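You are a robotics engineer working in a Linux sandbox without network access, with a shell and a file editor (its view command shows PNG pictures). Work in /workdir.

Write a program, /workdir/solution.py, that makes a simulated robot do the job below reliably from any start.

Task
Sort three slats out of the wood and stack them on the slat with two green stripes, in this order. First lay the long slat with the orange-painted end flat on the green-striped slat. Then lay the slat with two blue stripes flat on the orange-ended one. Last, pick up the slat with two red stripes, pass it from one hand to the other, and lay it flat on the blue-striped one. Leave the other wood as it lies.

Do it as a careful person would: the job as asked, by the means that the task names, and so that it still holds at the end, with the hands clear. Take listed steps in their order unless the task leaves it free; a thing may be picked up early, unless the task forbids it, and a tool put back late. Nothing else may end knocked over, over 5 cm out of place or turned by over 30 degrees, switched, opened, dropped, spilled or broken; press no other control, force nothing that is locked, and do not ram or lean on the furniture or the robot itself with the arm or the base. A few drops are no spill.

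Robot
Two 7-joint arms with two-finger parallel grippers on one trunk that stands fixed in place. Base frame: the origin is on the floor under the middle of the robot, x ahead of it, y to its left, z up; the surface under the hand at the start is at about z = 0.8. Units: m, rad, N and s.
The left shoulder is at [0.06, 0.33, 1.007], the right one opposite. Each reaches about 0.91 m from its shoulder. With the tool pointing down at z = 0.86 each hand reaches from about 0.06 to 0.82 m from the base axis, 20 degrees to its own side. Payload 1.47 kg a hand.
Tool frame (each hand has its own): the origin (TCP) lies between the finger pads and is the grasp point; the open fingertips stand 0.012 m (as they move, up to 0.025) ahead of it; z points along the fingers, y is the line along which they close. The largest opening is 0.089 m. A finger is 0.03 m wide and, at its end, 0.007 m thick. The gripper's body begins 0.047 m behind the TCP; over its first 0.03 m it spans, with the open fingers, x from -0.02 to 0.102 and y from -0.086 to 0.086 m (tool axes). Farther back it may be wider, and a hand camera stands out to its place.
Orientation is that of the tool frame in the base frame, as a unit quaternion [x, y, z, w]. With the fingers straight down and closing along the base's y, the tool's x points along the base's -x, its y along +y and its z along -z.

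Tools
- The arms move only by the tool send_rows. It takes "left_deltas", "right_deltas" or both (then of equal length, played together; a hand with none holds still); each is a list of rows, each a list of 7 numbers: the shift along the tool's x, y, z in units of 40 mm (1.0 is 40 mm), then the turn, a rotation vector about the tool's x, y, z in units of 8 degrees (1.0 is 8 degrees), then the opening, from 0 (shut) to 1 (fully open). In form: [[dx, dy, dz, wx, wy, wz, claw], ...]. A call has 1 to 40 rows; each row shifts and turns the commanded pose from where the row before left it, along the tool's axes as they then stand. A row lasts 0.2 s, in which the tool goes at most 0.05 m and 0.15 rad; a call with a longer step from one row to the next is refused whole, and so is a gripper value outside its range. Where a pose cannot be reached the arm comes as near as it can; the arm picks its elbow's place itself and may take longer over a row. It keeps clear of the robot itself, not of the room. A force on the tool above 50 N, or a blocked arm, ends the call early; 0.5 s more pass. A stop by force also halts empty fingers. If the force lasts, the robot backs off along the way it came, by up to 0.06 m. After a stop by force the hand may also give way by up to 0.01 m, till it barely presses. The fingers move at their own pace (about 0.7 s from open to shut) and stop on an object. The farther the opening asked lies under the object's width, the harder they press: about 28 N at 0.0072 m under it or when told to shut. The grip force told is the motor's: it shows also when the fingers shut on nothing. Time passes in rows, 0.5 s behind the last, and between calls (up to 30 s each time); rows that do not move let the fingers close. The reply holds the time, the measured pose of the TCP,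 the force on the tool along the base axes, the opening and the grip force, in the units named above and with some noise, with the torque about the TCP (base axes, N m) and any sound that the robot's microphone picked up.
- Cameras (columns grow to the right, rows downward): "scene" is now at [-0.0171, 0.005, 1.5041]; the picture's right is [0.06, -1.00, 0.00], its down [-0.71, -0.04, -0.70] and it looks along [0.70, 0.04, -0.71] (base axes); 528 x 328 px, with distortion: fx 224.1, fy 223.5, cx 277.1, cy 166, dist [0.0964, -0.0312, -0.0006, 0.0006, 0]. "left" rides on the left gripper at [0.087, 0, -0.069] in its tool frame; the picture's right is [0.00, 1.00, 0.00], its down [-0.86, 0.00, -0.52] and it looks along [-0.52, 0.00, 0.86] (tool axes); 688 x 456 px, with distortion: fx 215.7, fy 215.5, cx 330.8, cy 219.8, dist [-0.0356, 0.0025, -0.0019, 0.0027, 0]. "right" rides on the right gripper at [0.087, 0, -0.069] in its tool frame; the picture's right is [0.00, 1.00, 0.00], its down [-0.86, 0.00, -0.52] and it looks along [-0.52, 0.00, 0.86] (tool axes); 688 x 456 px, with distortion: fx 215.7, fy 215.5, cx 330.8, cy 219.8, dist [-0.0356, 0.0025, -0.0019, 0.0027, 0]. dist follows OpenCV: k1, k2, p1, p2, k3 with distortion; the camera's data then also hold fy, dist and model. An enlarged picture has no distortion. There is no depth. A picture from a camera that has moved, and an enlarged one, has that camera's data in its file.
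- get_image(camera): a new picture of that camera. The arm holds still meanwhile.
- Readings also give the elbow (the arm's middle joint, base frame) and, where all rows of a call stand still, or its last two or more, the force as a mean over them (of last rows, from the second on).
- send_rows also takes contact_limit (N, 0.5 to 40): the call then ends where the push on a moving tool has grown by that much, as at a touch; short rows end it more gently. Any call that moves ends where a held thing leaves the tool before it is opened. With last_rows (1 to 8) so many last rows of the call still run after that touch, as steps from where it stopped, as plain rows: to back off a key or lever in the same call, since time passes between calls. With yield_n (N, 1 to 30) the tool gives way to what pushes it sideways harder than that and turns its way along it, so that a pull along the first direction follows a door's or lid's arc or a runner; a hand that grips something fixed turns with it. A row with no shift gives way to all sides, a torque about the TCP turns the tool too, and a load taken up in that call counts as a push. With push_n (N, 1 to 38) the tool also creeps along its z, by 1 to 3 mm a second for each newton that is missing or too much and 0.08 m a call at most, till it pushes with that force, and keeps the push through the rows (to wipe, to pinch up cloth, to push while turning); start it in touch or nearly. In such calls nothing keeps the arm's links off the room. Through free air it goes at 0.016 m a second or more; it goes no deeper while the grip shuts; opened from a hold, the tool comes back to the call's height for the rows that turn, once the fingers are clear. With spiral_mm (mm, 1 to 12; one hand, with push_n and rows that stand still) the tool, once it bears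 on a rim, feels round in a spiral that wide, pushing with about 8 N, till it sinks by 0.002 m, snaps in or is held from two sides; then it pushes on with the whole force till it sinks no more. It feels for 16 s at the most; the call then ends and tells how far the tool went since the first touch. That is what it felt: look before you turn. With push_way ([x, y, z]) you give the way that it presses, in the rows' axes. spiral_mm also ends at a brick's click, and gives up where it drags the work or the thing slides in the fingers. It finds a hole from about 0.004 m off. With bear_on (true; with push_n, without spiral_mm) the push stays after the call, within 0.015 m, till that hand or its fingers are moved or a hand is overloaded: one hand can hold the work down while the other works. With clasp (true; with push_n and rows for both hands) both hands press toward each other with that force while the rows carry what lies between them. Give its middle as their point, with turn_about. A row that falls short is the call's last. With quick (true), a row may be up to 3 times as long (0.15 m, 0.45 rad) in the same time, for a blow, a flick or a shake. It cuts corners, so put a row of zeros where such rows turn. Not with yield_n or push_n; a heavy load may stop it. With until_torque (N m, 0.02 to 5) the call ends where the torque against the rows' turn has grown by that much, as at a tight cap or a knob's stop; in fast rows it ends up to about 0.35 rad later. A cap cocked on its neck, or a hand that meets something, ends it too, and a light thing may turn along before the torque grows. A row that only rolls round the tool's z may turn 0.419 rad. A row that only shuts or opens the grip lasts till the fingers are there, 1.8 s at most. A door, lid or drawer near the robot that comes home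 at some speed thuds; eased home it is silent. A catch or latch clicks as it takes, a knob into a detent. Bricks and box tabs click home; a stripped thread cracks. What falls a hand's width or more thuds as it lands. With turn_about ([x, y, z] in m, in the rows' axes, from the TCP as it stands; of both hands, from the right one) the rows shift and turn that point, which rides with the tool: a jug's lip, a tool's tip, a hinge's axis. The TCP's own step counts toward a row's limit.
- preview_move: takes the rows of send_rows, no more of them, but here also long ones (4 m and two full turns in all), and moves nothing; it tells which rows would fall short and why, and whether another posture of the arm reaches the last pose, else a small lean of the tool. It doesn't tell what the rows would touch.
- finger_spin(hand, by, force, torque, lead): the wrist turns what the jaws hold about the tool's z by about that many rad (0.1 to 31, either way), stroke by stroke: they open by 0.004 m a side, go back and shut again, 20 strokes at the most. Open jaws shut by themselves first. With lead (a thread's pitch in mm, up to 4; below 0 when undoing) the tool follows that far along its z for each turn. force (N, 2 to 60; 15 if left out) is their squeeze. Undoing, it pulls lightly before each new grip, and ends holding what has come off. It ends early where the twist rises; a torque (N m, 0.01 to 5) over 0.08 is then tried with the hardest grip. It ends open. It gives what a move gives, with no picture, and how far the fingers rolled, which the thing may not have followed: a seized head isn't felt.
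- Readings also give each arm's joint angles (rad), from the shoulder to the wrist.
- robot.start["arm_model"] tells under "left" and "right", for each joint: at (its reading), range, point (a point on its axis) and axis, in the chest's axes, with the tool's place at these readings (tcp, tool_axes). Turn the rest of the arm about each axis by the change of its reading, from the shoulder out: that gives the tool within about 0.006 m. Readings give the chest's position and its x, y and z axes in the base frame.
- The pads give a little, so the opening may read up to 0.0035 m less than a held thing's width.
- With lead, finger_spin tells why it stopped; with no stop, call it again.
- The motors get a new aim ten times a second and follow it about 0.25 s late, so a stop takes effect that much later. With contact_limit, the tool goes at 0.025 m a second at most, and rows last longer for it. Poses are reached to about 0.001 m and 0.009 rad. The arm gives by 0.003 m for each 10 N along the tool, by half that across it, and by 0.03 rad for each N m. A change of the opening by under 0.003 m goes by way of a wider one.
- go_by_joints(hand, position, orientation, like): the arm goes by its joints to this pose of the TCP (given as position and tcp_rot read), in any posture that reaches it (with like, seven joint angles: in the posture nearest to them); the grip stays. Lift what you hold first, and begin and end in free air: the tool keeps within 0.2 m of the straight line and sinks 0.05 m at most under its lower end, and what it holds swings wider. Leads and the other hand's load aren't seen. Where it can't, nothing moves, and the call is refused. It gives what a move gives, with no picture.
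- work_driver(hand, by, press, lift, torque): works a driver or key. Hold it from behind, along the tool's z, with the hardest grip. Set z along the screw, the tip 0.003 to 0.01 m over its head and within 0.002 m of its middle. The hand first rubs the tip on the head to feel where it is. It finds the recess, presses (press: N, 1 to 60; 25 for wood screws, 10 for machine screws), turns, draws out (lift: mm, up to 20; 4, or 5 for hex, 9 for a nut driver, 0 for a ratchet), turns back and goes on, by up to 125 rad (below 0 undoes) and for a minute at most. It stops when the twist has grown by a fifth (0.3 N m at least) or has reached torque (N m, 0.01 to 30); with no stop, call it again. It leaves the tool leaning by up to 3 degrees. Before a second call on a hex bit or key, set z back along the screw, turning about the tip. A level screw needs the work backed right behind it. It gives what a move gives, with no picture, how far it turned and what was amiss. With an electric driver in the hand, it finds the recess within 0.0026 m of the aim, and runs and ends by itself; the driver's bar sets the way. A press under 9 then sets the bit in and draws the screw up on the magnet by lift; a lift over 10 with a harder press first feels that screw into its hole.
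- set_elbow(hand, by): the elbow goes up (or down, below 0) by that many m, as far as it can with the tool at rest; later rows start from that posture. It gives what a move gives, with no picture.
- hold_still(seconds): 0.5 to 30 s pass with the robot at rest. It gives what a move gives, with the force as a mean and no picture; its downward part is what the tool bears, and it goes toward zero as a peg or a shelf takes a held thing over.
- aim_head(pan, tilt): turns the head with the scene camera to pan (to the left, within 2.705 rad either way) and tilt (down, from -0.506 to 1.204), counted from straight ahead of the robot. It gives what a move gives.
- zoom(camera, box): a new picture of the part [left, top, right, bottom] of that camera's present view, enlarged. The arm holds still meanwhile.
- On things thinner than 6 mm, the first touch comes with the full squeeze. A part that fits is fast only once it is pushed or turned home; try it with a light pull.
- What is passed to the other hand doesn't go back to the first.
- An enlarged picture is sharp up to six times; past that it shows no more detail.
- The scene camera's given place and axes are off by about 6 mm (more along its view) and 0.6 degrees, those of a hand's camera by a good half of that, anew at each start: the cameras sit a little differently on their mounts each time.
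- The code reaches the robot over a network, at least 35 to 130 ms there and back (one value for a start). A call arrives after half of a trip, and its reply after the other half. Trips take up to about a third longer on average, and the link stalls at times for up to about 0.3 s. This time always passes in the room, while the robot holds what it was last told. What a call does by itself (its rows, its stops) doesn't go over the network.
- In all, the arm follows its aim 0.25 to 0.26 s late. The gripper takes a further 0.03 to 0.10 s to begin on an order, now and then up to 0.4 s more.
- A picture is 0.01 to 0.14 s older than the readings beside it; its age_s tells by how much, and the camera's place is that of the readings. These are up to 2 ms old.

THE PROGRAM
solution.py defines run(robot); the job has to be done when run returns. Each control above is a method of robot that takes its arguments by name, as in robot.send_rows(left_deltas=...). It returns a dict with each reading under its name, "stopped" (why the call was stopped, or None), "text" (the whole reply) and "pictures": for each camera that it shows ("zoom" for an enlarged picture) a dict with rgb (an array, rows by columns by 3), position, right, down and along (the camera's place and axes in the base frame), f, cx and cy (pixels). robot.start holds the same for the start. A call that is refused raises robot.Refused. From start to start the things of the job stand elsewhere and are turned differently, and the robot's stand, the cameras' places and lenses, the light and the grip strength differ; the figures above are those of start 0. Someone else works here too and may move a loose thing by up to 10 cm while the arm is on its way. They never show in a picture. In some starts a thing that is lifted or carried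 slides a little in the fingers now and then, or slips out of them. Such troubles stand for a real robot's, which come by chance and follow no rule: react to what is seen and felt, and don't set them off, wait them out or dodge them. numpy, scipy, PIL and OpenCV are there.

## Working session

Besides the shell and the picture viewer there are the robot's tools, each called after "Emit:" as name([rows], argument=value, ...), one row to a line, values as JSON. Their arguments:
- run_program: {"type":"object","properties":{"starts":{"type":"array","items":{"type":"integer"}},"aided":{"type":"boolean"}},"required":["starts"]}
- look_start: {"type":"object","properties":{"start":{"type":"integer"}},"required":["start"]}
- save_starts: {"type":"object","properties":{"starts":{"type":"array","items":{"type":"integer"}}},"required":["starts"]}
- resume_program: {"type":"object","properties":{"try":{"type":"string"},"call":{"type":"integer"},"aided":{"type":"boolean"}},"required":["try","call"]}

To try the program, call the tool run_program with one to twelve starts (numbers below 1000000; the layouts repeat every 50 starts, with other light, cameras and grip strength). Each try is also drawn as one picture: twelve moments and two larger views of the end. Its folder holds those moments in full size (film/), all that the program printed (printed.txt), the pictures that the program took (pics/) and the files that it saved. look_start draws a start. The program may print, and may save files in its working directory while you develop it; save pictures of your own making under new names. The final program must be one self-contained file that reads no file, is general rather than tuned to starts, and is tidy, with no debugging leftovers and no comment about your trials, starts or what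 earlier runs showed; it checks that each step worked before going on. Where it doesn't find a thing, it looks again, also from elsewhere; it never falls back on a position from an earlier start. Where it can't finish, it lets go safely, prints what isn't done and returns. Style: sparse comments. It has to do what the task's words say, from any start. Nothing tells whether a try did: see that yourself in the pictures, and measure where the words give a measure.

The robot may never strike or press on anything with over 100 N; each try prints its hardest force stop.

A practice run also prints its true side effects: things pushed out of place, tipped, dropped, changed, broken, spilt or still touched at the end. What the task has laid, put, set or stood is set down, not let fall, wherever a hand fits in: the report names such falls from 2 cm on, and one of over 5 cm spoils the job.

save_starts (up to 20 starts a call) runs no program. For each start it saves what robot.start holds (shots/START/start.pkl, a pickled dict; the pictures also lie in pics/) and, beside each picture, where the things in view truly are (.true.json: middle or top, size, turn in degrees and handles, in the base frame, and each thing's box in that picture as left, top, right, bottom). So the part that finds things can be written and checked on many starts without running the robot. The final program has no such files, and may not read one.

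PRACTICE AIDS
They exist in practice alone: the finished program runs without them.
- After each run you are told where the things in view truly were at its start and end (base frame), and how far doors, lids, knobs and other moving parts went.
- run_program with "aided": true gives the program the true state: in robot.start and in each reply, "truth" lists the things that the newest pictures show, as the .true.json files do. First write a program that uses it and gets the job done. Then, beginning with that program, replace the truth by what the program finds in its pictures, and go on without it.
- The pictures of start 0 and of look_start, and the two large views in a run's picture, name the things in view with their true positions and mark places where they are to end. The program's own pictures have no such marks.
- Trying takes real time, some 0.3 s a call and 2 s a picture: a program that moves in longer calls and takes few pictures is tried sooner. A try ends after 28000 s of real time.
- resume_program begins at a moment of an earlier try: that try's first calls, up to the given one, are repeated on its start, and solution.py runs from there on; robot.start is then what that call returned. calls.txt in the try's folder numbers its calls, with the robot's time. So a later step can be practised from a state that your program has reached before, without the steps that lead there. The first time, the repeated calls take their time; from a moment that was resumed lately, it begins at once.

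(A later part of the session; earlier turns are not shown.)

```bash
cd /workdir && ls && cat build.sh && sh build.sh && wc -l solution.py && cat solution.py | sed -n 1,520p
```

```text
base.py
build.sh
cmp.py
data.py
e1.py
e2.py
e3.py
e4.py
e5.py
e6.py
e7.py
ed.py
lg.sh
m.png
m2.png
mont.py
off.py
pass.sh
pics
pm.py
prog.py
proto.py
runs
s2.sh
shots
show.py
solution.py
src
src_v1
src_v2
src_v3
src_v4
src_v5
start0
summ.py
t_cal.py
t_draw.py
t_find.py
t_fing.py
t_fing2.py
t_gauge.py
t_id.py
t_roll.py
t_tilt.py
t_tilt2.py
t_track.py
vis.py
x_drop.py
x_look.py
x_probe.py
x_slip.py
cat src/a_head.py src/b_vision.py src/c_robot.py src/d_job.py > prog.py
if [ "$1" = dev ]; then cat prog.py src/z_dev.py $2 > solution.py; else cp prog.py solution.py; fi
python3 -c "import prog"
1208 solution.py
"""Stack the orange-ended, blue-striped and red-striped slats on the green-striped one."""
from contextlib import suppress
from dataclasses import dataclass, replace
from itertools import product

import cv2
import numpy as np
from scipy.ndimage import map_coordinates
from scipy.optimize import least_squares
from scipy.spatial.transform import Rotation

TABLE = 0.8
THICK = 0.015
OPEN = 0.089
UP = np.array([0.0, 0.0, 1.0])
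TOOL_DOWN = np.diag([-1.0, 1.0, -1.0])


@dataclass(frozen=True)
class Slat:
    name: str
    length: float
    width: float
    mark_at: float  # distance of the mark from the middle

    def corners(self, pose, margin=0.0):
        signs = np.array([[1, 1], [1, -1], [-1, -1], [-1, 1]])
        return pose.p + signs * [self.length / 2 + margin, self.width / 2 + margin] @ pose.R[:, :2].T

    def sunk(self, pose):
        """How far this pose would put the slat into the table."""
        return max(0.0, TABLE + THICK * pose.R[2, 2] - self.corners(pose)[:, 2].min())


GREEN = Slat("green-striped slat", 0.360, 0.060, 0.140)
ORANGE = Slat("orange-ended slat", 0.553, 0.055, 0.280)
BLUE = Slat("blue-striped slat", 0.350, 0.057, 0.124)
RED = Slat("red-striped slat", 0.378, 0.073, 0.140)


@dataclass(frozen=True)
class Pose:
    """A frame. A slat's lies in the middle of its top face, with x toward the mark."""
    p: np.ndarray
    R: np.ndarray

    def __matmul__(self, other):
        return Pose(self.p + self.R @ other.p, self.R @ other.R)

    def inverse(self):
        return Pose(-self.R.T @ self.p, self.R.T)

    def shifted(self, by):
        return Pose(self.p + by, self.R)

    def local(self, x=0.0, y=0.0, z=0.0, turn=(0.0, 0.0, 0.0)):
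        return self @ Pose(np.array([x, y, z], float), rotation(turn))

    @property
    def yaw(self):
        return np.arctan2(self.R[1, 0], self.R[0, 0])

    @property
    def tilt(self):
        return np.arccos(min(1.0, abs(self.R[2, 2])))


def rotation(vector):
    return Rotation.from_rotvec(np.asarray(vector, float)).as_matrix()


def level(p, yaw):
    return Pose(np.asarray(p, float), rotation(UP * yaw))


def wrap(angle):
    return (angle + np.pi) % (2 * np.pi) - np.pi


def unit(v):
    return v / max(np.linalg.norm(v), 1e-9)


def flat(v):
    return v * [1.0, 1.0, 0.0]


def span(limit, step):
    n = int(round(limit / step))
    return np.arange(-n, n + 1) * step


def tip_ahead(opening):
    """How far the fingertips stand ahead of the TCP; their links swing forward as they shut."""
    return np.sqrt(0.055 ** 2 - (0.0355 - (OPEN - opening) / 2) ** 2) - 0.030


# ---------------------------------------------------------------- vision

@dataclass(frozen=True)
class Fit:
    pose: Pose
    sides: float  # share of the worse long edge that was found
    ends: int
    mark: float
    score: float

    @property
    def marked(self):
        return self.mark > 0.5

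    def shows(self, slat, expected=False):
        """Whether this is the slat. The orange paint is often out of sight; then its length has to tell."""
        if self.marked:
            return self.ends >= 1 and (self.sides >= 0.6 or expected and self.score > 1.4)
        return slat is ORANGE and self.ends == 2 and (self.sides >= 0.75 or expected and self.score > 1.25)


def box_mean(image, columns, rows):
    return cv2.blur(image, (int(columns) | 1, int(rows) | 1))


class View:
    """One picture, undistorted and in log colours, with the robot's parts (point clouds) masked out."""

    def __init__(self, picture, camera_error=0.0, parts=()):
        rgb = picture["rgb"].astype(np.float32)
        K = np.array([[picture["f"], 0, picture["cx"]],
                      [0, picture.get("fy", picture["f"]), picture["cy"]], [0, 0, 1.0]])
        seen = np.ones(rgb.shape[:2], np.float32)
        if picture.get("dist") is not None:
            pad, raw = 25, K.copy()
            K[:2, 2] += pad
            size = (rgb.shape[1] + 2 * pad, rgb.shape[0] + 2 * pad)
            maps = cv2.initUndistortRectifyMap(raw, np.array(picture["dist"], float), None, K, size, cv2.CV_32FC1)
            rgb = cv2.remap(rgb, *maps, cv2.INTER_CUBIC, borderMode=cv2.BORDER_REPLICATE).clip(0, 255)
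            seen = cv2.remap(seen, *maps, cv2.INTER_NEAREST)
        self.position, self.f = np.add(picture["position"], camera_error), K[0, 0]
        self.M = K @ np.array([picture["right"], picture["down"], picture["along"]])
        for part in parts:
            outline = self.project(part).clip(-1e4, 1e4)
            cv2.fillConvexPoly(seen, cv2.convexHull(outline.round().astype(np.int32)), 0)
        self.seen = cv2.erode(seen, np.ones((5, 5)), borderValue=0)
        self.log = np.log(rgb + 12)
        self.colours = self._colours()

    def _colours(self):
        """Masks of wood and of each paint, judged against the usual wood colour in this picture."""
        log = cv2.GaussianBlur(self.log, (0, 0), 0.6)
        warm = (log[..., 0] - log[..., 2] > 0.12) & (log.mean(2) > 4.7) & (self.seen > 0)
        wood = np.median(log[warm], axis=0) if warm.sum() > 200 else np.log([200, 180, 155])
        r, g, b = np.moveaxis(log - wood, 2, 0)
        masks = {"wood": b - r < 0.32,
                 GREEN: (g - r > 0.16) & (g - b > 0.06),
                 BLUE: (b - r > 0.35) & (r + b - 2 * g > 0.2) & (b > -0.35),
                 RED: (r - g > 0.27) & (g - b < 0.2) & (r > -0.6),
                 ORANGE: (r - g > 0.33) & (g - b > 0.4)}
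        return {key: mask.astype(np.float32) * self.seen for key, mask in masks.items()}

    def project(self, points):
        q = (points - self.position) @ self.M.T
        return q[..., :2] / np.maximum(q[..., 2:], 1e-3)

    def ray(self, pixel):
        return np.linalg.solve(self.M, [pixel[0], pixel[1], 1.0])

    def sample(self, image, centre, du, dv, nu, nv):
        """The image on the grid centre + i * du + j * dv, |i| <= nu, |j| <= nv, with rows along j."""
        H = self.M @ np.column_stack([du, dv, centre - nu * du - nv * dv - self.position])
        return cv2.warpPerspective(image, H, (2 * nu + 1, 2 * nv + 1),
                                   flags=cv2.INTER_LINEAR | cv2.WARP_INVERSE_MAP)

    def mount_error(self, tool):
        """How far a hand camera sits off its given place, in tool axes, by the outline of the open fingers."""
        brightness = self.log.max(2)
        dark = cv2.GaussianBlur(np.float32(brightness < np.percentile(brightness, 3) + 0.55), (0, 0), 1.2)
        corners = np.array([[0.015, 0.0085, -0.024], [0.015, 0.007, 0.008], [0.015, 0.0, 0.008],
                            [-0.015, 0.0, 0.008], [-0.015, 0.0, -0.024]]) + [0, OPEN / 2, 0]
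        outward = np.array([[1, 1, 0], [1, 1, 1], [1, -1, 1], [-1, -1, 1], [-1, -1, 0]])

        def darkness(shifts, margin):
            rim = corners + margin * outward
            points = np.linspace(rim[:-1], rim[1:], 12)[1:-1].reshape(-1, 3)
            points = np.vstack([points, points * [1, -1, 1]]) - shifts[:, None]
            pixels = self.project(tool.p + points @ tool.R.T)
            return map_coordinates(dark, [pixels[..., 1], pixels[..., 0]], order=1).mean(1)

        error = np.zeros(3)
        for limit, step, margin in ((0.02, 0.002, 0.0015), (0.002, 0.0002, 0.0007)):
            shifts = error + np.array(list(product(span(limit, step), repeat=3)))
            contrast = darkness(shifts, -margin) - darkness(shifts, margin)
            error = shifts[contrast.argmax()]
        return error if contrast.max() > 0.5 else np.zeros(3)

    def marks(self, slat):
        """Pixels of the biggest patches of this slat's paint that have wood around them."""
        paint = self.colours[slat]
        reach = max(3, int(0.02 * self.f / np.linalg.norm(self.position[2] - TABLE) / 1.3))
        joined = cv2.dilate(paint, np.ones((reach, reach))).astype(np.uint8)
        count, labels = cv2.connectedComponents(joined)
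        found = []
        for label in range(1, count):
            region = labels == label
            rows, columns = np.nonzero(region & (paint > 0))
            if len(rows) < 10:
                continue
            pixel = np.array([columns.mean(), rows.mean()])
            ray = self.ray(pixel)
            if ray[2] > -0.1:
                continue
            depth = (TABLE + THICK - self.position[2]) / ray[2]
            area = len(rows) * (depth / self.f) ** 2
            if 5e-5 < area < 2e-3 and self.colours["wood"][region & (paint == 0)].mean() > 0.5:
                found.append((area, pixel))
        return [pixel for _, pixel in sorted(found, key=lambda item: -item[0])[:6]]

    def find(self, slat):
        """Fits of the slat that begin at a patch of its paint, the best first."""
        fits = []
        for pixel in self.marks(slat):
            ray = self.ray(pixel)
            guesses = []
            for height, yaw in product(TABLE + THICK * np.arange(1, 7), np.arange(0, 2 * np.pi, 0.01 / slat.length)):
                mark = self.position + ray * (height - self.position[2]) / ray[2]
                guess = level(mark, yaw).local(x=-slat.mark_at)
                facing = slat is not ORANGE or ray @ guess.R[:, 0] < 0
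                spine = self.sample(self.colours["wood"], guess.p, guess.R[:, 0] * slat.length / 40, UP, 16, 0)
                if facing and spine.mean() > 0.6:
                    guesses.append(guess)
            if guesses:
                fits.append(self.best(slat, guesses, 0.016, 0.010))
        return sorted((fit for fit in fits if fit.marked or fit.shows(slat)), key=lambda fit: -fit.score)

    def track(self, slat, pose, along, across, turn=0.0, rise=0.0, pitch=0.0, roll=0.0, fixed=""):
        """The best fit within these distances and angles of the pose."""
        sight = unit(self.position - pose.p)
        sight, step = sight / max(sight[2], 0.3), 0.025 * np.linalg.norm(self.position - pose.p)
        guesses = []
        for yaw, nod, cant in product(span(turn, 0.008 / slat.length), span(pitch, 0.05), span(roll, 0.1)):
            R = rotation(UP * yaw) @ pose.R
            turned = Pose(pose.p, rotation(unit(np.cross(UP, R[:, 0])) * nod) @ R).local(turn=(cant, 0, 0))
            lowest = turned.shifted(sight * max(0.0, slat.sunk(turned.shifted(-UP * rise)) - 0.012))
            guesses += [lowest.shifted(sight * dz) for dz in span(rise, step)]
        return self.best(slat, guesses, along, across, fixed)

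    def tilted(self, slat, fit):
        """The fit, or a clearly better one of the slat leaning on something."""
        for _ in range(3):
            pitched = self.track(slat, fit.pose, 0.05, 0.016, turn=0.04, rise=0.025, pitch=0.2)
            rolled = self.track(slat, fit.pose, 0.03, 0.024, turn=0.02, rise=0.025, roll=0.9)
            other = max(pitched, rolled, key=lambda fit: fit.score)
            slight = fit.pose.tilt < 0.03 and other.pose.tilt < 0.15
            if other.score < fit.score + (0.16 if slight else 0.06):
                break
            fit = other
        return fit

    def clutter(self, slat, pose, cell, nu, nv):
        """Maps, in the slat's plane and axes, of the rims of other wood and of what is out of sight."""
        grid = (pose.p, pose.R[:, 0] * cell, pose.R[:, 1] * cell, nu, nv)
        log = cv2.GaussianBlur(self.sample(self.log, *grid), (0, 0), 0.7)
        seen = cv2.erode(self.sample(self.seen, *grid), np.ones((7, 7))) > 0.5
        warmth = log[..., 0] - log[..., 2]
        own = np.median(warmth[nv - 8:nv + 8, nu - 40:nu + 40])
        slope = np.hypot(cv2.Sobel(log, cv2.CV_32F, 1, 0, ksize=1), cv2.Sobel(log, cv2.CV_32F, 0, 1, ksize=1)).max(2)
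        # The lamp's glare on the table can be as warm as wood, but has no sharp rim.
        rims = cv2.dilate(((slope > 0.2) & seen).astype(np.uint8), np.ones((9, 9))) * (warmth > own - 0.28) * seen
        eye = pose.R.T @ (self.position - pose.p)
        top = slat.corners(level(np.zeros(3), 0), margin=0.004)[:, :2]
        corners = np.vstack([top, top + (eye[:2] - top) * THICK / (eye[2] + THICK)]) / cell + [nu, nv]
        cv2.fillConvexPoly(rims, cv2.convexHull(corners.round().astype(np.int32)), 0)
        return rims.astype(np.float32), (~seen).astype(np.float32)

    def best(self, slat, guesses, along, across, fixed=""):
        """The best fit from these guesses; the letters of xyz, r(oll), p(itch) and (ya)w in fixed stay as guessed."""
        layers = np.dstack([self.seen, self.colours["wood"], self.colours[slat]])
        ranked = sorted((self._match(slat, layers, guess, along, across) for guess in guesses),
                        key=lambda match: -match[0])
        fits, tried = [], []
        for _, pose in ranked[:60]:
            if len(tried) < 5 and all(np.linalg.norm(pose.p - other.p) > 0.008 or abs(wrap(pose.yaw - other.yaw)) > 0.04
                                      for other in tried):
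                tried.append(pose)
                pose, sides, ends = self._refine(slat, pose, fixed)
                unlikely = 0.4 * min(pose.tilt, 0.1) + 0.1 * pose.tilt + 0.1 * (slat.sunk(pose) / 0.012) ** 2
                score = self._match(slat, layers, pose, 0, 0)[0] + 0.3 * sides + 0.1 * ends - unlikely
                fits.append(Fit(pose, sides, ends, self._mark(slat, pose), score))
        return max(fits, key=lambda fit: fit.score)

    def _match(self, slat, layers, pose, along, across):
        """Slide the slat's outline over the plane of the pose; gives the best score and its place."""
        a, b = int(slat.length / 0.004), int(slat.width / 0.004)
        du, dv = pose.R[:, 0] * slat.length / (2 * a), pose.R[:, 1] * slat.width / (2 * b)
        ru, rv = int(along / 0.002), int(across / 0.002)
        nu, nv = a + ru + 14, b + rv + 3
        log = self.sample(self.log, pose.p, du, dv, nu, nv)
        seen, wood, paint = cv2.split(self.sample(layers, pose.p, du, dv, nu, nv))
        seen = cv2.erode(seen, np.ones((3, 3)))

        def edges(dx, dy, columns, rows):
            step = box_mean(cv2.Sobel(log, cv2.CV_32F, dx, dy, ksize=1), columns, rows)
            energy = cv2.transform(step * step, np.full((1, 3), 1 / 3))
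            return energy / (energy + 0.08 ** 2) * seen

        def at(image, i=0, j=0):
            return image[nv + j - rv:nv + j + rv + 1, nu + i - ru:nu + i + ru + 1]

        lengthwise, unseen = edges(0, 1, 11, 1), 1 - seen
        sides = box_mean(lengthwise + 0.45 * unseen, 2 * a, 1)
        ends = box_mean(edges(1, 0, 1, 7) + 0.45 * unseen, 1, 2 * b - 4)
        flaws = box_mean(2 * lengthwise + 1.5 * (seen - wood - paint).clip(0) + 0.15 * unseen, 2 * a - 4, 2 * b - 6)
        mark = (box_mean(paint, 19, 2 * b) / 0.15).clip(0, 1)
        score = (0.5 * (at(sides, j=b) + at(sides, j=-b)) + 0.25 * (at(ends, a) + at(ends, -a))
                 - at(flaws) + 0.4 * at(mark, round(slat.mark_at / np.linalg.norm(du))))
        score = score - 1e-4 * (np.abs(np.arange(-ru, ru + 1)) + np.abs(np.arange(-rv, rv + 1))[:, None])
        j, i = np.unravel_index(score.argmax(), score.shape)
        return float(score[j, i]), pose.shifted((i - ru) * du + (j - rv) * dv)

    def _edge_points(self, slat, pose, window):
        """For each visible piece of the outline: its edge, its middle, and the nearby image edge if any."""
        half = np.array([slat.length, slat.width]) / 2
        height = abs((self.position - pose.p) @ pose.R[:, 2])
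        pieces = []
        for axis, sign in product((1, 0), (-1, 1)):
            count = int(slat.length / np.clip(0.13 * height, 0.01, 0.028)) if axis else 2
            run, out = pose.R[:, 1 - axis], pose.R[:, axis] * sign
            size = 2 * (half[1 - axis] - 0.004) / count
            for k in range(count):
                spot = np.zeros(3)
                spot[axis], spot[1 - axis] = sign * half[axis], (k - (count - 1) / 2) * size
                centre = pose.p + pose.R @ spot
                if (self.M @ (centre - self.position))[2] < 0.02:
                    continue
                start, ahead, aside = self.project(np.array([centre, centre + run * 1e-3, centre + out * 1e-3]))
                (x, y), (dx, dy) = unit(ahead - start), aside - start
                pixel = 1e-3 / max(abs(x * dy - y * dx), 0.05)
                step, n = pixel / 3, int(3 * max(window / pixel, 1.5)) + 3
                grid = (centre, run * size / 16, out * step, 8, n)
                if self.sample(self.seen, *grid).min() < 0.5:
                    continue
                profile = self.sample(self.log, *grid).mean(1)
                strength = np.sqrt(((profile[6:] - profile[:-6]) ** 2).mean(1))
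                offsets = np.arange(3 - n, n - 2)
                peak = (strength * np.exp(-0.5 * (offsets / (n - 3)) ** 2)).argmax()
                near = slice(max(0, peak - 2), peak + 3)
                peak = near.start + strength[near].argmax()
                point = None
                if strength[peak] > 0.035 and 0 < peak < len(offsets) - 1:
                    left, top, right = strength[peak - 1:peak + 2]
                    offset = offsets[peak] + np.clip(0.5 * (right - left) / max(2 * top - left - right, 1e-6), -1, 1)
                    point = centre + out * step * offset
                pieces.append((axis, sign, spot, point, pixel))
        return pieces

    def _refine(self, slat, start, fixed):
        stiffness = 1 / np.array([0.02, 0.02, 0.015, 0.02, 0.04, 0.1])
        stiffness[["xyzrpw".index(letter) for letter in fixed]] *= 300
        change, pose = np.zeros(6), start
        for window in (0.005, 0.003, 0.002):
            hits = [piece for piece in self._edge_points(slat, pose, window) if piece[3] is not None]
            if len(hits) < 5:
                break
            spots = np.array([piece[2] for piece in hits])
            runs = np.eye(3)[[1 - piece[0] for piece in hits]]
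            rays = np.array([unit(piece[3] - self.position) for piece in hits])

            def misses(values):
                trial = start.local(*values[:3], turn=values[3:])
                normals = np.cross(trial.p + spots @ trial.R.T - self.position, runs @ trial.R.T)
                pixels = self.f * (normals * rays).sum(1) / np.linalg.norm(normals, axis=1) / 0.6
                return np.r_[np.sign(pixels) * np.sqrt(np.log1p(pixels ** 2)), values * stiffness]

            change = least_squares(misses, change, x_scale=[1, 1, 1, 5, 5, 5], max_nfev=15).x
            pose = start.local(*change[:3], turn=change[3:])
        shares = {}
        for axis, sign, spot, point, pixel in self._edge_points(slat, pose, 0.002):
            close = point is not None and np.linalg.norm(point - pose.p - pose.R @ spot) < max(0.0012, pixel)
            shares.setdefault((axis, sign), []).append(close)
        sides = min(sum(shares.get((1, sign), [])) / max(4, len(shares.get((1, sign), []))) for sign in (-1, 1))
        return pose, sides, sum(any(shares.get((0, sign), [])) for sign in (-1, 1))

    def _mark(self, slat, pose):
        """How clearly the slat's own mark shows on this pose: a painted end face, or two stripes."""
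        paint, across = self.colours[slat], pose.R[:, 1] * slat.width / 28
        if slat is ORANGE:
            face = pose.local(x=slat.length / 2, z=-THICK / 2)
            if (self.position - face.p) @ pose.R[:, 0] < 0.05:
                return 0.0
            return float(self.sample(paint, face.p, pose.R[:, 2] * 0.001, across, 5, 10).mean())
        middle, best = pose.local(x=slat.mark_at).p, 0.0
        for slant in span(0.4, 0.2):
            slanted = across + pose.R[:, 0] * slant * slat.width / 28
            profile = self.sample(paint, middle, pose.R[:, 0] * 0.001, slanted, 36, 8).mean(0)
            for gap in range(14, 24, 2):
                for i in range(10, len(profile) - gap - 10):
                    bare = (profile[i - 10] + profile[i + gap // 2] + profile[i + gap + 10]) / 3
                    best = max(best, min(profile[i], profile[i + gap]) - bare)
        return float(best)


# ---------------------------------------------------------------- robot

class Setback(Exception):
    """A step did not work; the job goes on after a fresh look."""


class Failure(Exception):
    """The job cannot be finished."""


def tool_axes(yaw, lean=(0.0, 0.0, 0.0)):
    return rotation(lean) @ rotation(UP * yaw) @ TOOL_DOWN


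def yaw_and_lean(R):
    axis = np.cross(-UP, R[:, 2])
    lean = unit(axis) * np.arctan2(np.linalg.norm(axis), -R[2, 2])
    return Pose(np.zeros(3), rotation(-lean) @ R @ TOOL_DOWN).yaw, lean


@dataclass(frozen=True)
class Grip:
    """How a hand sits on a slat."""
    slat: Slat
    flip: float    # 0 or pi: which way round
    outset: float  # of the fingertips from the slat's middle, toward the hand's camera
    lean: float    # about the closing line; above 0 it raises the camera
    depth: float   # of the fingertips under the top face

    @property
    def clearance(self):
        """How high the slat is kept over the stack; one that is held off its middle may tip."""
        return min(0.025 + 0.25 * abs(self.outset), 0.042)

    def tool(self, pose):
        tips = pose.local(turn=UP * self.flip) @ Pose(np.array([-self.outset, 0, -self.depth]), TOOL_DOWN)
        return tips.local(turn=(0, self.lean, 0)).local(z=-tip_ahead(self.slat.width))

    def slat_pose(self, tool):
        return tool @ self.tool(level(np.zeros(3), 0)).inverse()

    def measured(self, tool, pose):
        tips = pose.local(turn=UP * self.flip).inverse() @ tool.local(z=tip_ahead(self.slat.width))
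        return replace(self, outset=-tips.p[0], depth=-tips.p[2], lean=np.arctan2(-tips.R[0, 2], -tips.R[2, 2]))


class Rig:
    """The robot, its latest readings and its head camera."""

    def __init__(self, robot):
        self.robot = robot
        self.readings = dict(robot.start)
        self.left, self.right = Arm(self, "left"), Arm(self, "right")
        self.arms = (self.left, self.right)
        self.pan, self.overview, self.scene_error = None, None, np.zeros(3)

    def call(self, control, **arguments):
        try:
            reply = getattr(self.robot, control)(**arguments)
        except self.robot.Refused as refusal:
            raise Setback(f"{control} was refused: {refusal}") from None
        self.readings.update(reply)
        return reply

    def aim(self, pan):
        if pan != self.pan:
            self.call("aim_head", pan=pan, tilt=0.85)
            self.overview = self.call("get_image", camera="scene")["pictures"]["scene"]
            self.pan = pan

    def scene(self, spot, radius=0.42):
        """An enlarged view of the table round this spot."""
        camera = self.overview
        x, y, depth = np.array([camera["right"], camera["down"], camera["along"]]) @ (spot - camera["position"])
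        size = np.array(camera["rgb"].shape[1::-1], float)
        half = size / 2 * min(1.0, 2 * radius * camera["f"] / depth / size[0])
        middle = np.clip(np.array([camera["cx"], camera["cy"]]) + camera["f"] * np.array([x, y]) / depth, half, size - half)
        box = [int(value) for value in np.r_[middle - half, middle + half]]
        picture = self.call("zoom", camera="scene", box=box)["pictures"]["zoom"]
        return View(picture, self.scene_error, [part for arm in self.arms for part in arm.links()])


class Arm:
    REACH = 0.642   # from the shoulder to the wrist's middle
    CRUISE = 0.97   # least height of an empty hand on its way
    RESTING = [-0.4, -0.4, -0.3, 2.1, -0.2, 1.4, 1.0]  # a posture with room in every joint

    def __init__(self, rig, side):
        start = rig.readings
        self.rig, self.side, self.sign = rig, side, 1 if side == "left" else -1
        self.shoulder = np.add(start["chest position"], start["arm_model"][side]["point"][0])
        self.camera = self.tool.R.T @ (start["pictures"][side]["position"] - self.tool.p)
        self.camera_error = View(start["pictures"][side]).mount_error(self.tool)
        self.claw, self.grip, self.parked = 1.0, None, False

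    def read(self, name):
        return self.rig.readings[f"{self.side}_{name}"]

    @property
    def tool(self):
        return Pose(np.array(self.read("position"), float), Rotation.from_quat(self.read("tcp_rot")).as_matrix())

    @property
    def load(self):
        return self.grip.slat_pose(self.tool)

    def pinches(self, slat):
        return -0.005 < self.read("opening") - slat.width < 0.004

    def links(self):
        tool = self.tool
        ball = np.array([unit(np.array(v, float)) for v in product((-1, 0, 1), repeat=3)])
        wrist, elbow = tool.local(z=-0.23).p, np.array(self.read("elbow"))
        bars = [(tool.local(y=-0.045).p, tool.local(y=0.045).p, 0.024),
                (tool.local(z=-0.05).p, wrist, 0.05), (wrist, elbow, 0.08), (elbow, self.shoulder, 0.08)]
        return [np.vstack([a + ball * radius, b + ball * radius]) for a, b, radius in bars]

    def look(self):
        picture = self.rig.call("get_image", camera=self.side)["pictures"][self.side]
        tool, half, tip = self.tool, self.read("opening") / 2, tip_ahead(self.read("opening"))
```

```bash
cd /workdir && sed -n 520,860p solution.py
```

```text
        tool, half, tip = self.tool, self.read("opening") / 2, tip_ahead(self.read("opening"))
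        parts = [[(x, y, z) for x, z in ((0.033, -0.047), (-0.1, -0.047), (0.033, -0.075)) for y in (-0.1, 0.1)]]
        for side, rings in product((-1, 1), ([(0.0, 0.010, tip), (0.0, 0.018, tip - 0.045)],
                                             [(0.0, 0.024, tip - 0.035), (-0.02, 0.034, -0.05)])):
            parts.append([(x, side * (half + y), z) for x in (-0.017, 0.017) for *ys, z in rings for y in ys])
        return View(picture, tool.R @ self.camera_error, [tool.p + np.array(part) @ tool.R.T for part in parts])

    def stretch(self, pose):
        flange = pose.local(z=-0.247).p - self.shoulder
        along = flange @ pose.R[:, 2]
        return np.hypot(along, np.linalg.norm(flange - along * pose.R[:, 2]) - 0.076)

    def reaches(self, pose, rise=0.0):
        return self.stretch(pose.shifted(UP * rise)) < self.REACH

    def pulled_in(self, pose):
        for _ in range(100):
            if self.reaches(pose):
                break
            pose = pose.shifted(0.004 * unit(flat(self.shoulder - pose.p)))
        return pose

    def _easy_yaw(self, p):
        """The yaw at which the wrist's last joint is in the middle of its range."""
        return np.arctan2(p[1] - self.shoulder[1], p[0] - self.shoulder[0]) - np.pi

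    def _unwound_yaw(self, pose=None):
        if pose is None:
            pose, roll = self.tool, self.sign * self.read("joint angles")[6]
        else:
            roll = 0.0
        middle = self._easy_yaw(pose.p) + roll
        return middle + wrap(yaw_and_lean(pose.R)[0] - middle)

    def effort(self, pose, start=None):
        """A cost for turning the hand to this pose, high near the end of the wrist's range."""
        yaw = self._unwound_yaw(pose)
        return 0.1 * abs(yaw - self._unwound_yaw(start)) + 1.5 * max(0.0, abs(yaw - self._easy_yaw(pose.p)) - 2.65)

    def rows(self, poses, step):
        rows, last, yaw0 = [], self.tool, self._unwound_yaw()
        for pose in poses:
            yaw1, lean0, lean1 = self._unwound_yaw(pose), yaw_and_lean(last.R)[1], yaw_and_lean(pose.R)[1]
            short_way = yaw0 + wrap(yaw1 - yaw0)
            if abs(short_way - self._easy_yaw(pose.p)) < np.pi + 0.3 and abs(short_way - yaw0) < 1.0:
                yaw1 = short_way
            turn = np.hypot(yaw1 - yaw0, np.linalg.norm(lean1 - lean0))
            count = int(max(np.linalg.norm(pose.p - last.p) / step, turn / (0.1 if self.grip else 0.135))) + 1
            shift, R = (pose.p - last.p) / count, last.R
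            for share in np.arange(1, count + 1) / count:
                after = tool_axes(yaw0 + (yaw1 - yaw0) * share, lean0 + (lean1 - lean0) * share)
                twist = Rotation.from_matrix(R.T @ after).as_rotvec()
                rows.append(np.r_[R.T @ shift / 0.04, twist / np.radians(8), self.claw].tolist())
                R = after
            last, yaw0 = pose, yaw1
        return rows

    def send(self, rows, **options):
        """Plays rows; gives True where a wanted touch ended them."""
        self.parked = False
        stopped = None
        while rows and not stopped:
            stopped = self.rig.call("send_rows", **{f"{self.side}_deltas": rows[:40]}, **options)["stopped"]
            rows = rows[40:]
            for arm in self.rig.arms:
                arm.check_load(stopped)
        if stopped and "contact_limit" not in options:
            raise Setback(f"the {self.side} arm was stopped: {stopped}")
        return bool(stopped)

    def check_load(self, stopped):
        if self.grip is None:
            return
        if stopped and "left the tool" in stopped:
            self.rig.call("hold_still", seconds=0.8)
        if self.read("opening") < self.grip.slat.width - 0.008:
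            fallen, slat, self.grip = self.load, self.grip.slat, None
            raise Dropped(slat, fallen, self)

    def move(self, *poses, step=0.04, **options):
        return self.send(self.rows(poses, step), **options)

    def feel(self, pose, limit=3.0, step=0.002):
        return self.move(pose, step=step, contact_limit=limit)

    def settle(self, pose):
        """Goes gently to the pose and corrects what is left over; gives True where a touch came first."""
        for _ in range(3):
            if self.feel(pose, limit=6.0, step=0.005):
                return True
            if np.linalg.norm(self.tool.p - pose.p) < 0.003:
                break
        if np.linalg.norm(self.tool.p - pose.p) > 0.007:
            raise Setback(f"the {self.side} hand did not get to its place")
        return False

    def travel(self, pose):
        def raised(low, height):
            return self.pulled_in(low.shifted(UP * max(0.0, height - low.p[2])))

        way = [raised(self.tool, self.CRUISE)] if self.tool.p[2] < self.CRUISE - 0.01 else []
        self.move(*way, raised(pose, self.CRUISE), self.pulled_in(pose))
        if self.swivel() > 0.35:
            self.rig.call("set_elbow", hand=self.side, by=0.15)

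    def swivel(self):
        """How far the elbow has drifted sideways round the line from shoulder to wrist."""
        line = unit(self.tool.local(z=-0.247).p - self.shoulder)
        out = np.array(self.read("elbow")) - self.shoulder
        return np.arccos(np.clip(unit(np.cross(line, out)) @ unit(np.cross(line, UP)), -1, 1))

    def set_claw(self, claw):
        self.claw = claw
        self.send([[0, 0, 0, 0, 0, 0, claw]])

    def release(self):
        self.grip = None
        self.set_claw(1.0)

    def park(self):
        if not self.parked:
            self.claw = 1.0
            spot = self.shoulder + [0.24, 0.27 * self.sign, 0.07]
            self.travel(Pose(spot, tool_axes(self._easy_yaw(spot) + 0.8 * self.sign)))
            if np.abs(np.subtract(self.read("joint angles"), self.RESTING)).max() > 0.5:
                with suppress(Setback):
                    self.rig.call("go_by_joints", hand=self.side, position=self.read("position"),
                                  orientation=self.read("tcp_rot"), like=self.RESTING)
            self.parked = True

    def viewpoint(self, slat, pose, angle=0.26):
        """A pose from which the hand camera sees the whole slat across its picture."""
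        sight = np.array([-np.sin(angle), 0, np.cos(angle)]) * (0.14 + 0.34 * slat.length)
        outward = unit(flat(pose.p - self.shoulder))
        options = []
        for side, lean in product((-1, 1), np.arange(0, 0.8, 0.1)):
            R = tool_axes(pose.yaw + side * np.pi / 2, np.cross(outward, UP) * lean)
            view = Pose(pose.p - R @ (sight + self.camera), R)
            beyond = max(0.0, self.stretch(view) - self.REACH + 0.01)
            options.append((lean + self.effort(view) + 40 * beyond + 20 * max(0.0, 0.95 - view.p[2]), view))
        view = cheapest(options)
        return view.shifted(UP * max(0.0, 0.95 - view.p[2]))


class Dropped(Setback):
    def __init__(self, slat, pose, arm):
        super().__init__(f"the {slat.name} slipped out of the {arm.side} hand")
        self.slat, self.pose = slat, pose


def cheapest(options):
    return min(options, key=lambda option: option[0])[1]


# ---------------------------------------------------------------- job

ORDER = (GREEN, ORANGE, BLUE, RED)
BELOW = dict(zip(ORDER[1:], ORDER))
SEARCH_SPOTS = np.array([[x, y, TABLE + THICK] for x, y in
                         ((0.42, -0.1), (0.65, 0.4), (0.7, -0.38), (0.75, 0.0), (0.38, 0.4), (0.38, -0.55))])
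GRIP_DEPTH = 0.0135   # on a lying slat
TAKING_DEPTH = 0.022  # on a slat that the other hand holds
TAKING_LEAN = -0.45
GIVING_OUTSET = 0.02  # the pads bear little twist, so both hands share the distance from the middle
HAND_GAP = 0.14       # between the hands' axes at the boxes on their backs
LIFT = 0.04


def offsets(pose, other):
    """The other pose's middle in the axes of this one, and the angle between their lengths."""
    return level(pose.p, pose.yaw).R.T @ (other.p - pose.p), wrap(2 * (other.yaw - pose.yaw)) / 2


def at_height(pose, height):
    return level(flat(pose.p) + UP * height, pose.yaw)


def steadied(pose):
    """A tilt as small as the error of measurement counts as none."""
    return level(pose.p, pose.yaw) if pose.tilt < 0.045 else pose


class Job:
    def __init__(self, robot):
        self.rig = Rig(robot)
        self.where = {}               # each slat's last known pose
        self.origin = {}              # where each was first lifted from
        self.placed = {GREEN: None}   # where each was let go on the stack
        self.stack = []               # those that were then seen to lie well
        self.absent = {slat: [] for slat in ORDER}  # where each was looked for in vain
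        self.doubted = set()
        self.giver, self.taker = self.rig.right, self.rig.left
        self.passed = False
        self.regrips = 0

    def do(self):
        unsure = list(ORDER)
        for _ in range(24):
            slat = ORDER[len(self.stack)]
            try:
                self.put_down_loads()
                if unsure:
                    self.survey(unsure)
                if slat not in self.placed:
                    self.lay(slat)
                self.verify(slat)
                if len(self.stack) == len(ORDER):
                    return
            except Setback as setback:
                print(f"Trying again: {setback}.")
                if isinstance(setback, Dropped):
                    self.where[setback.slat] = at_height(setback.pose, max(setback.pose.p[2] - LIFT, TABLE + THICK))
                unsure += [other for other in ORDER[len(self.stack):ORDER.index(slat) + 1] if other not in unsure]
        raise Failure("too many setbacks")

    def finish(self):
        for step in (self.put_down_loads, self.rig.left.park, self.rig.right.park):
            for _ in range(2):
                try:
                    step()
                    break
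                except Setback as setback:
                    print(f"While clearing the hands: {setback}.")

    # ------------------------------------------------------------ looking

    def survey(self, unsure):
        """Finds these slats, and strikes each from the list once there is a place to look at closely."""
        for arm in reversed(self.rig.arms):
            arm.park()
        doubtful = {}
        for view, aimed_at in self.survey_views(unsure):
            for slat in list(unsure):
                fits = view.find(slat)
                if slat is aimed_at is ORANGE and not any(fit.shows(slat) for fit in fits):
                    fits.append(view.tilted(slat, view.track(slat, self.where[slat], 0.15, 0.15, turn=0.7, rise=0.03)))
                sure = next((fit.pose for fit in fits if fit.shows(slat)), None)
                for fit in fits:
                    tried = any(np.linalg.norm(fit.pose.p - p) < 0.03 for p in self.absent[slat])
                    if not tried and (fit.sides >= 0.6 if slat is ORANGE else fit.marked):
                        doubtful.setdefault(slat, fit.pose)
                if sure or (slat is aimed_at and slat in doubtful):
                    self.where[slat] = sure or doubtful[slat]
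                    unsure.remove(slat)
            if not unsure:
                break
        self.rig.aim(0.0)
        for slat in list(unsure):
            if slat not in doubtful:
                raise Failure(f"the {slat.name} is nowhere to be seen")
            self.where[slat] = doubtful[slat]
            unsure.remove(slat)

    def survey_views(self, unsure):
        """Views where the slats were last, then of the whole table, then with the head turned, then by hand."""
        rig = self.rig
        rig.aim(0.0)
        for slat in [slat for slat in unsure if slat in self.where]:
            yield rig.scene(self.where[slat].p), slat
        for spot in SEARCH_SPOTS:
            yield rig.scene(spot), None
        for pan in (0.7, -0.7):
            rig.aim(pan)
            for radius in (0.45, 0.8):
                yield rig.scene(np.array([radius * np.cos(pan * 1.3), radius * np.sin(pan * 1.3), TABLE])), None
        for spot, yaw in product(SEARCH_SPOTS, (0.0, np.pi / 2)):
            arm = rig.left if spot[1] >= 0 else rig.right
            self.clear_for(arm)
            arm.travel(arm.viewpoint(ORANGE, level(spot + UP * 0.05, yaw)))
            yield arm.look(), None

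    def inspect(self, arm, slat):
        """Measures the slat with the hand camera, following it if it is not where it was."""
        self.clear_for(arm)
        angles = [0.26, -0.1, 0.5]
        for _ in range(4):
            guess = level(self.where[slat].p, self.where[slat].yaw)
            arm.travel(arm.viewpoint(slat, guess, angles[0]))
            view = arm.look()
            fit = self.identify(view, slat, guess)
            if fit is None:
                angles.pop(0)
                if not angles:
                    break
                continue
            self.where[slat] = steadied(fit.pose)
            shift, turn = offsets(guess, fit.pose)
            if np.linalg.norm(shift[:2]) < 0.045 and abs(turn) < 0.15:
                return view
        self.absent[slat].append(self.where[slat].p)
        raise Setback(f"the {slat.name} is not where it was seen")

    @staticmethod
    def identify(view, slat, guess):
        fit = view.tilted(slat, view.track(slat, guess, 0.05, 0.05, turn=0.08, rise=0.035, fixed="rp"))
        if fit.shows(slat, expected=True):
            return fit

        def wider():
            yield from view.find(slat)[:2]
            yield view.track(slat, guess, 0.07, 0.07, turn=0.12, rise=0.04, pitch=0.2)
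            yield view.track(slat, guess, 0.05, 0.05, turn=0.04, rise=0.03, roll=0.9)

        return next((fit for fit in (view.tilted(slat, fit) for fit in wider()) if fit.shows(slat)), None)

    def confirm(self, arm, slat, keep_height=False):
        """A last look along the fingers; corrects small errors, and tells whether the slat is still there."""
        pose, view = self.where[slat], arm.look()
        for pitch, fixed, least in ((0.0, "xp", 0.7), (0.05, "x", 0.55)):
            fit = view.track(slat, pose, 0.0, 0.012, turn=0.03, rise=0.007, pitch=pitch, fixed=fixed)
            shift, turn = offsets(pose, fit.pose)
            if fit.sides >= least and abs(shift[1]) < 0.012 and abs(shift[2]) < 0.016 and abs(turn) < 0.05:
                seen = fit.pose.local(x=-shift[0])
                self.where[slat] = seen.local(z=(pose.p - seen.p) @ seen.R[:, 2]) if keep_height else seen
                return True
        return False

    def verify(self, slat):
        """Looks at a slat of the stack from close by; one that does not lie well is to be laid again."""
        view = self.inspect(self.arm_for(slat), slat)
        seen = self.where[slat]
        if slat is GREEN:
            height = TABLE + THICK if seen.p[2] < TABLE + 2.3 * THICK else seen.p[2]
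        else:
            let_go = level(self.placed[slat].p, self.placed[slat].yaw)
            fit = view.track(slat, let_go, 0.012, 0.006, turn=0.02, fixed="zrp")
            seen = fit.pose if fit.shows(slat, expected=True) else seen
            shift, turn = offsets(let_go, seen)
            if abs(shift[1]) < 0.008 and abs(turn) < 0.03 and seen.tilt < 0.15:
                self.where[slat] = let_go.local(x=shift[0], z=shift[2] / 2)
            if not self.rests_on_base(slat):
                print(f"The {slat.name} does not lie well; laying it again.")
                del self.placed[slat]
                return
            print(f"The {slat.name} lies on the {BELOW[slat].name}.")
            height = self.goal(slat).p[2]
        self.where[slat] = at_height(self.where[slat], height)
        self.stack.append(slat)
        if slat is not RED:
            self.align_scene(slat)
```

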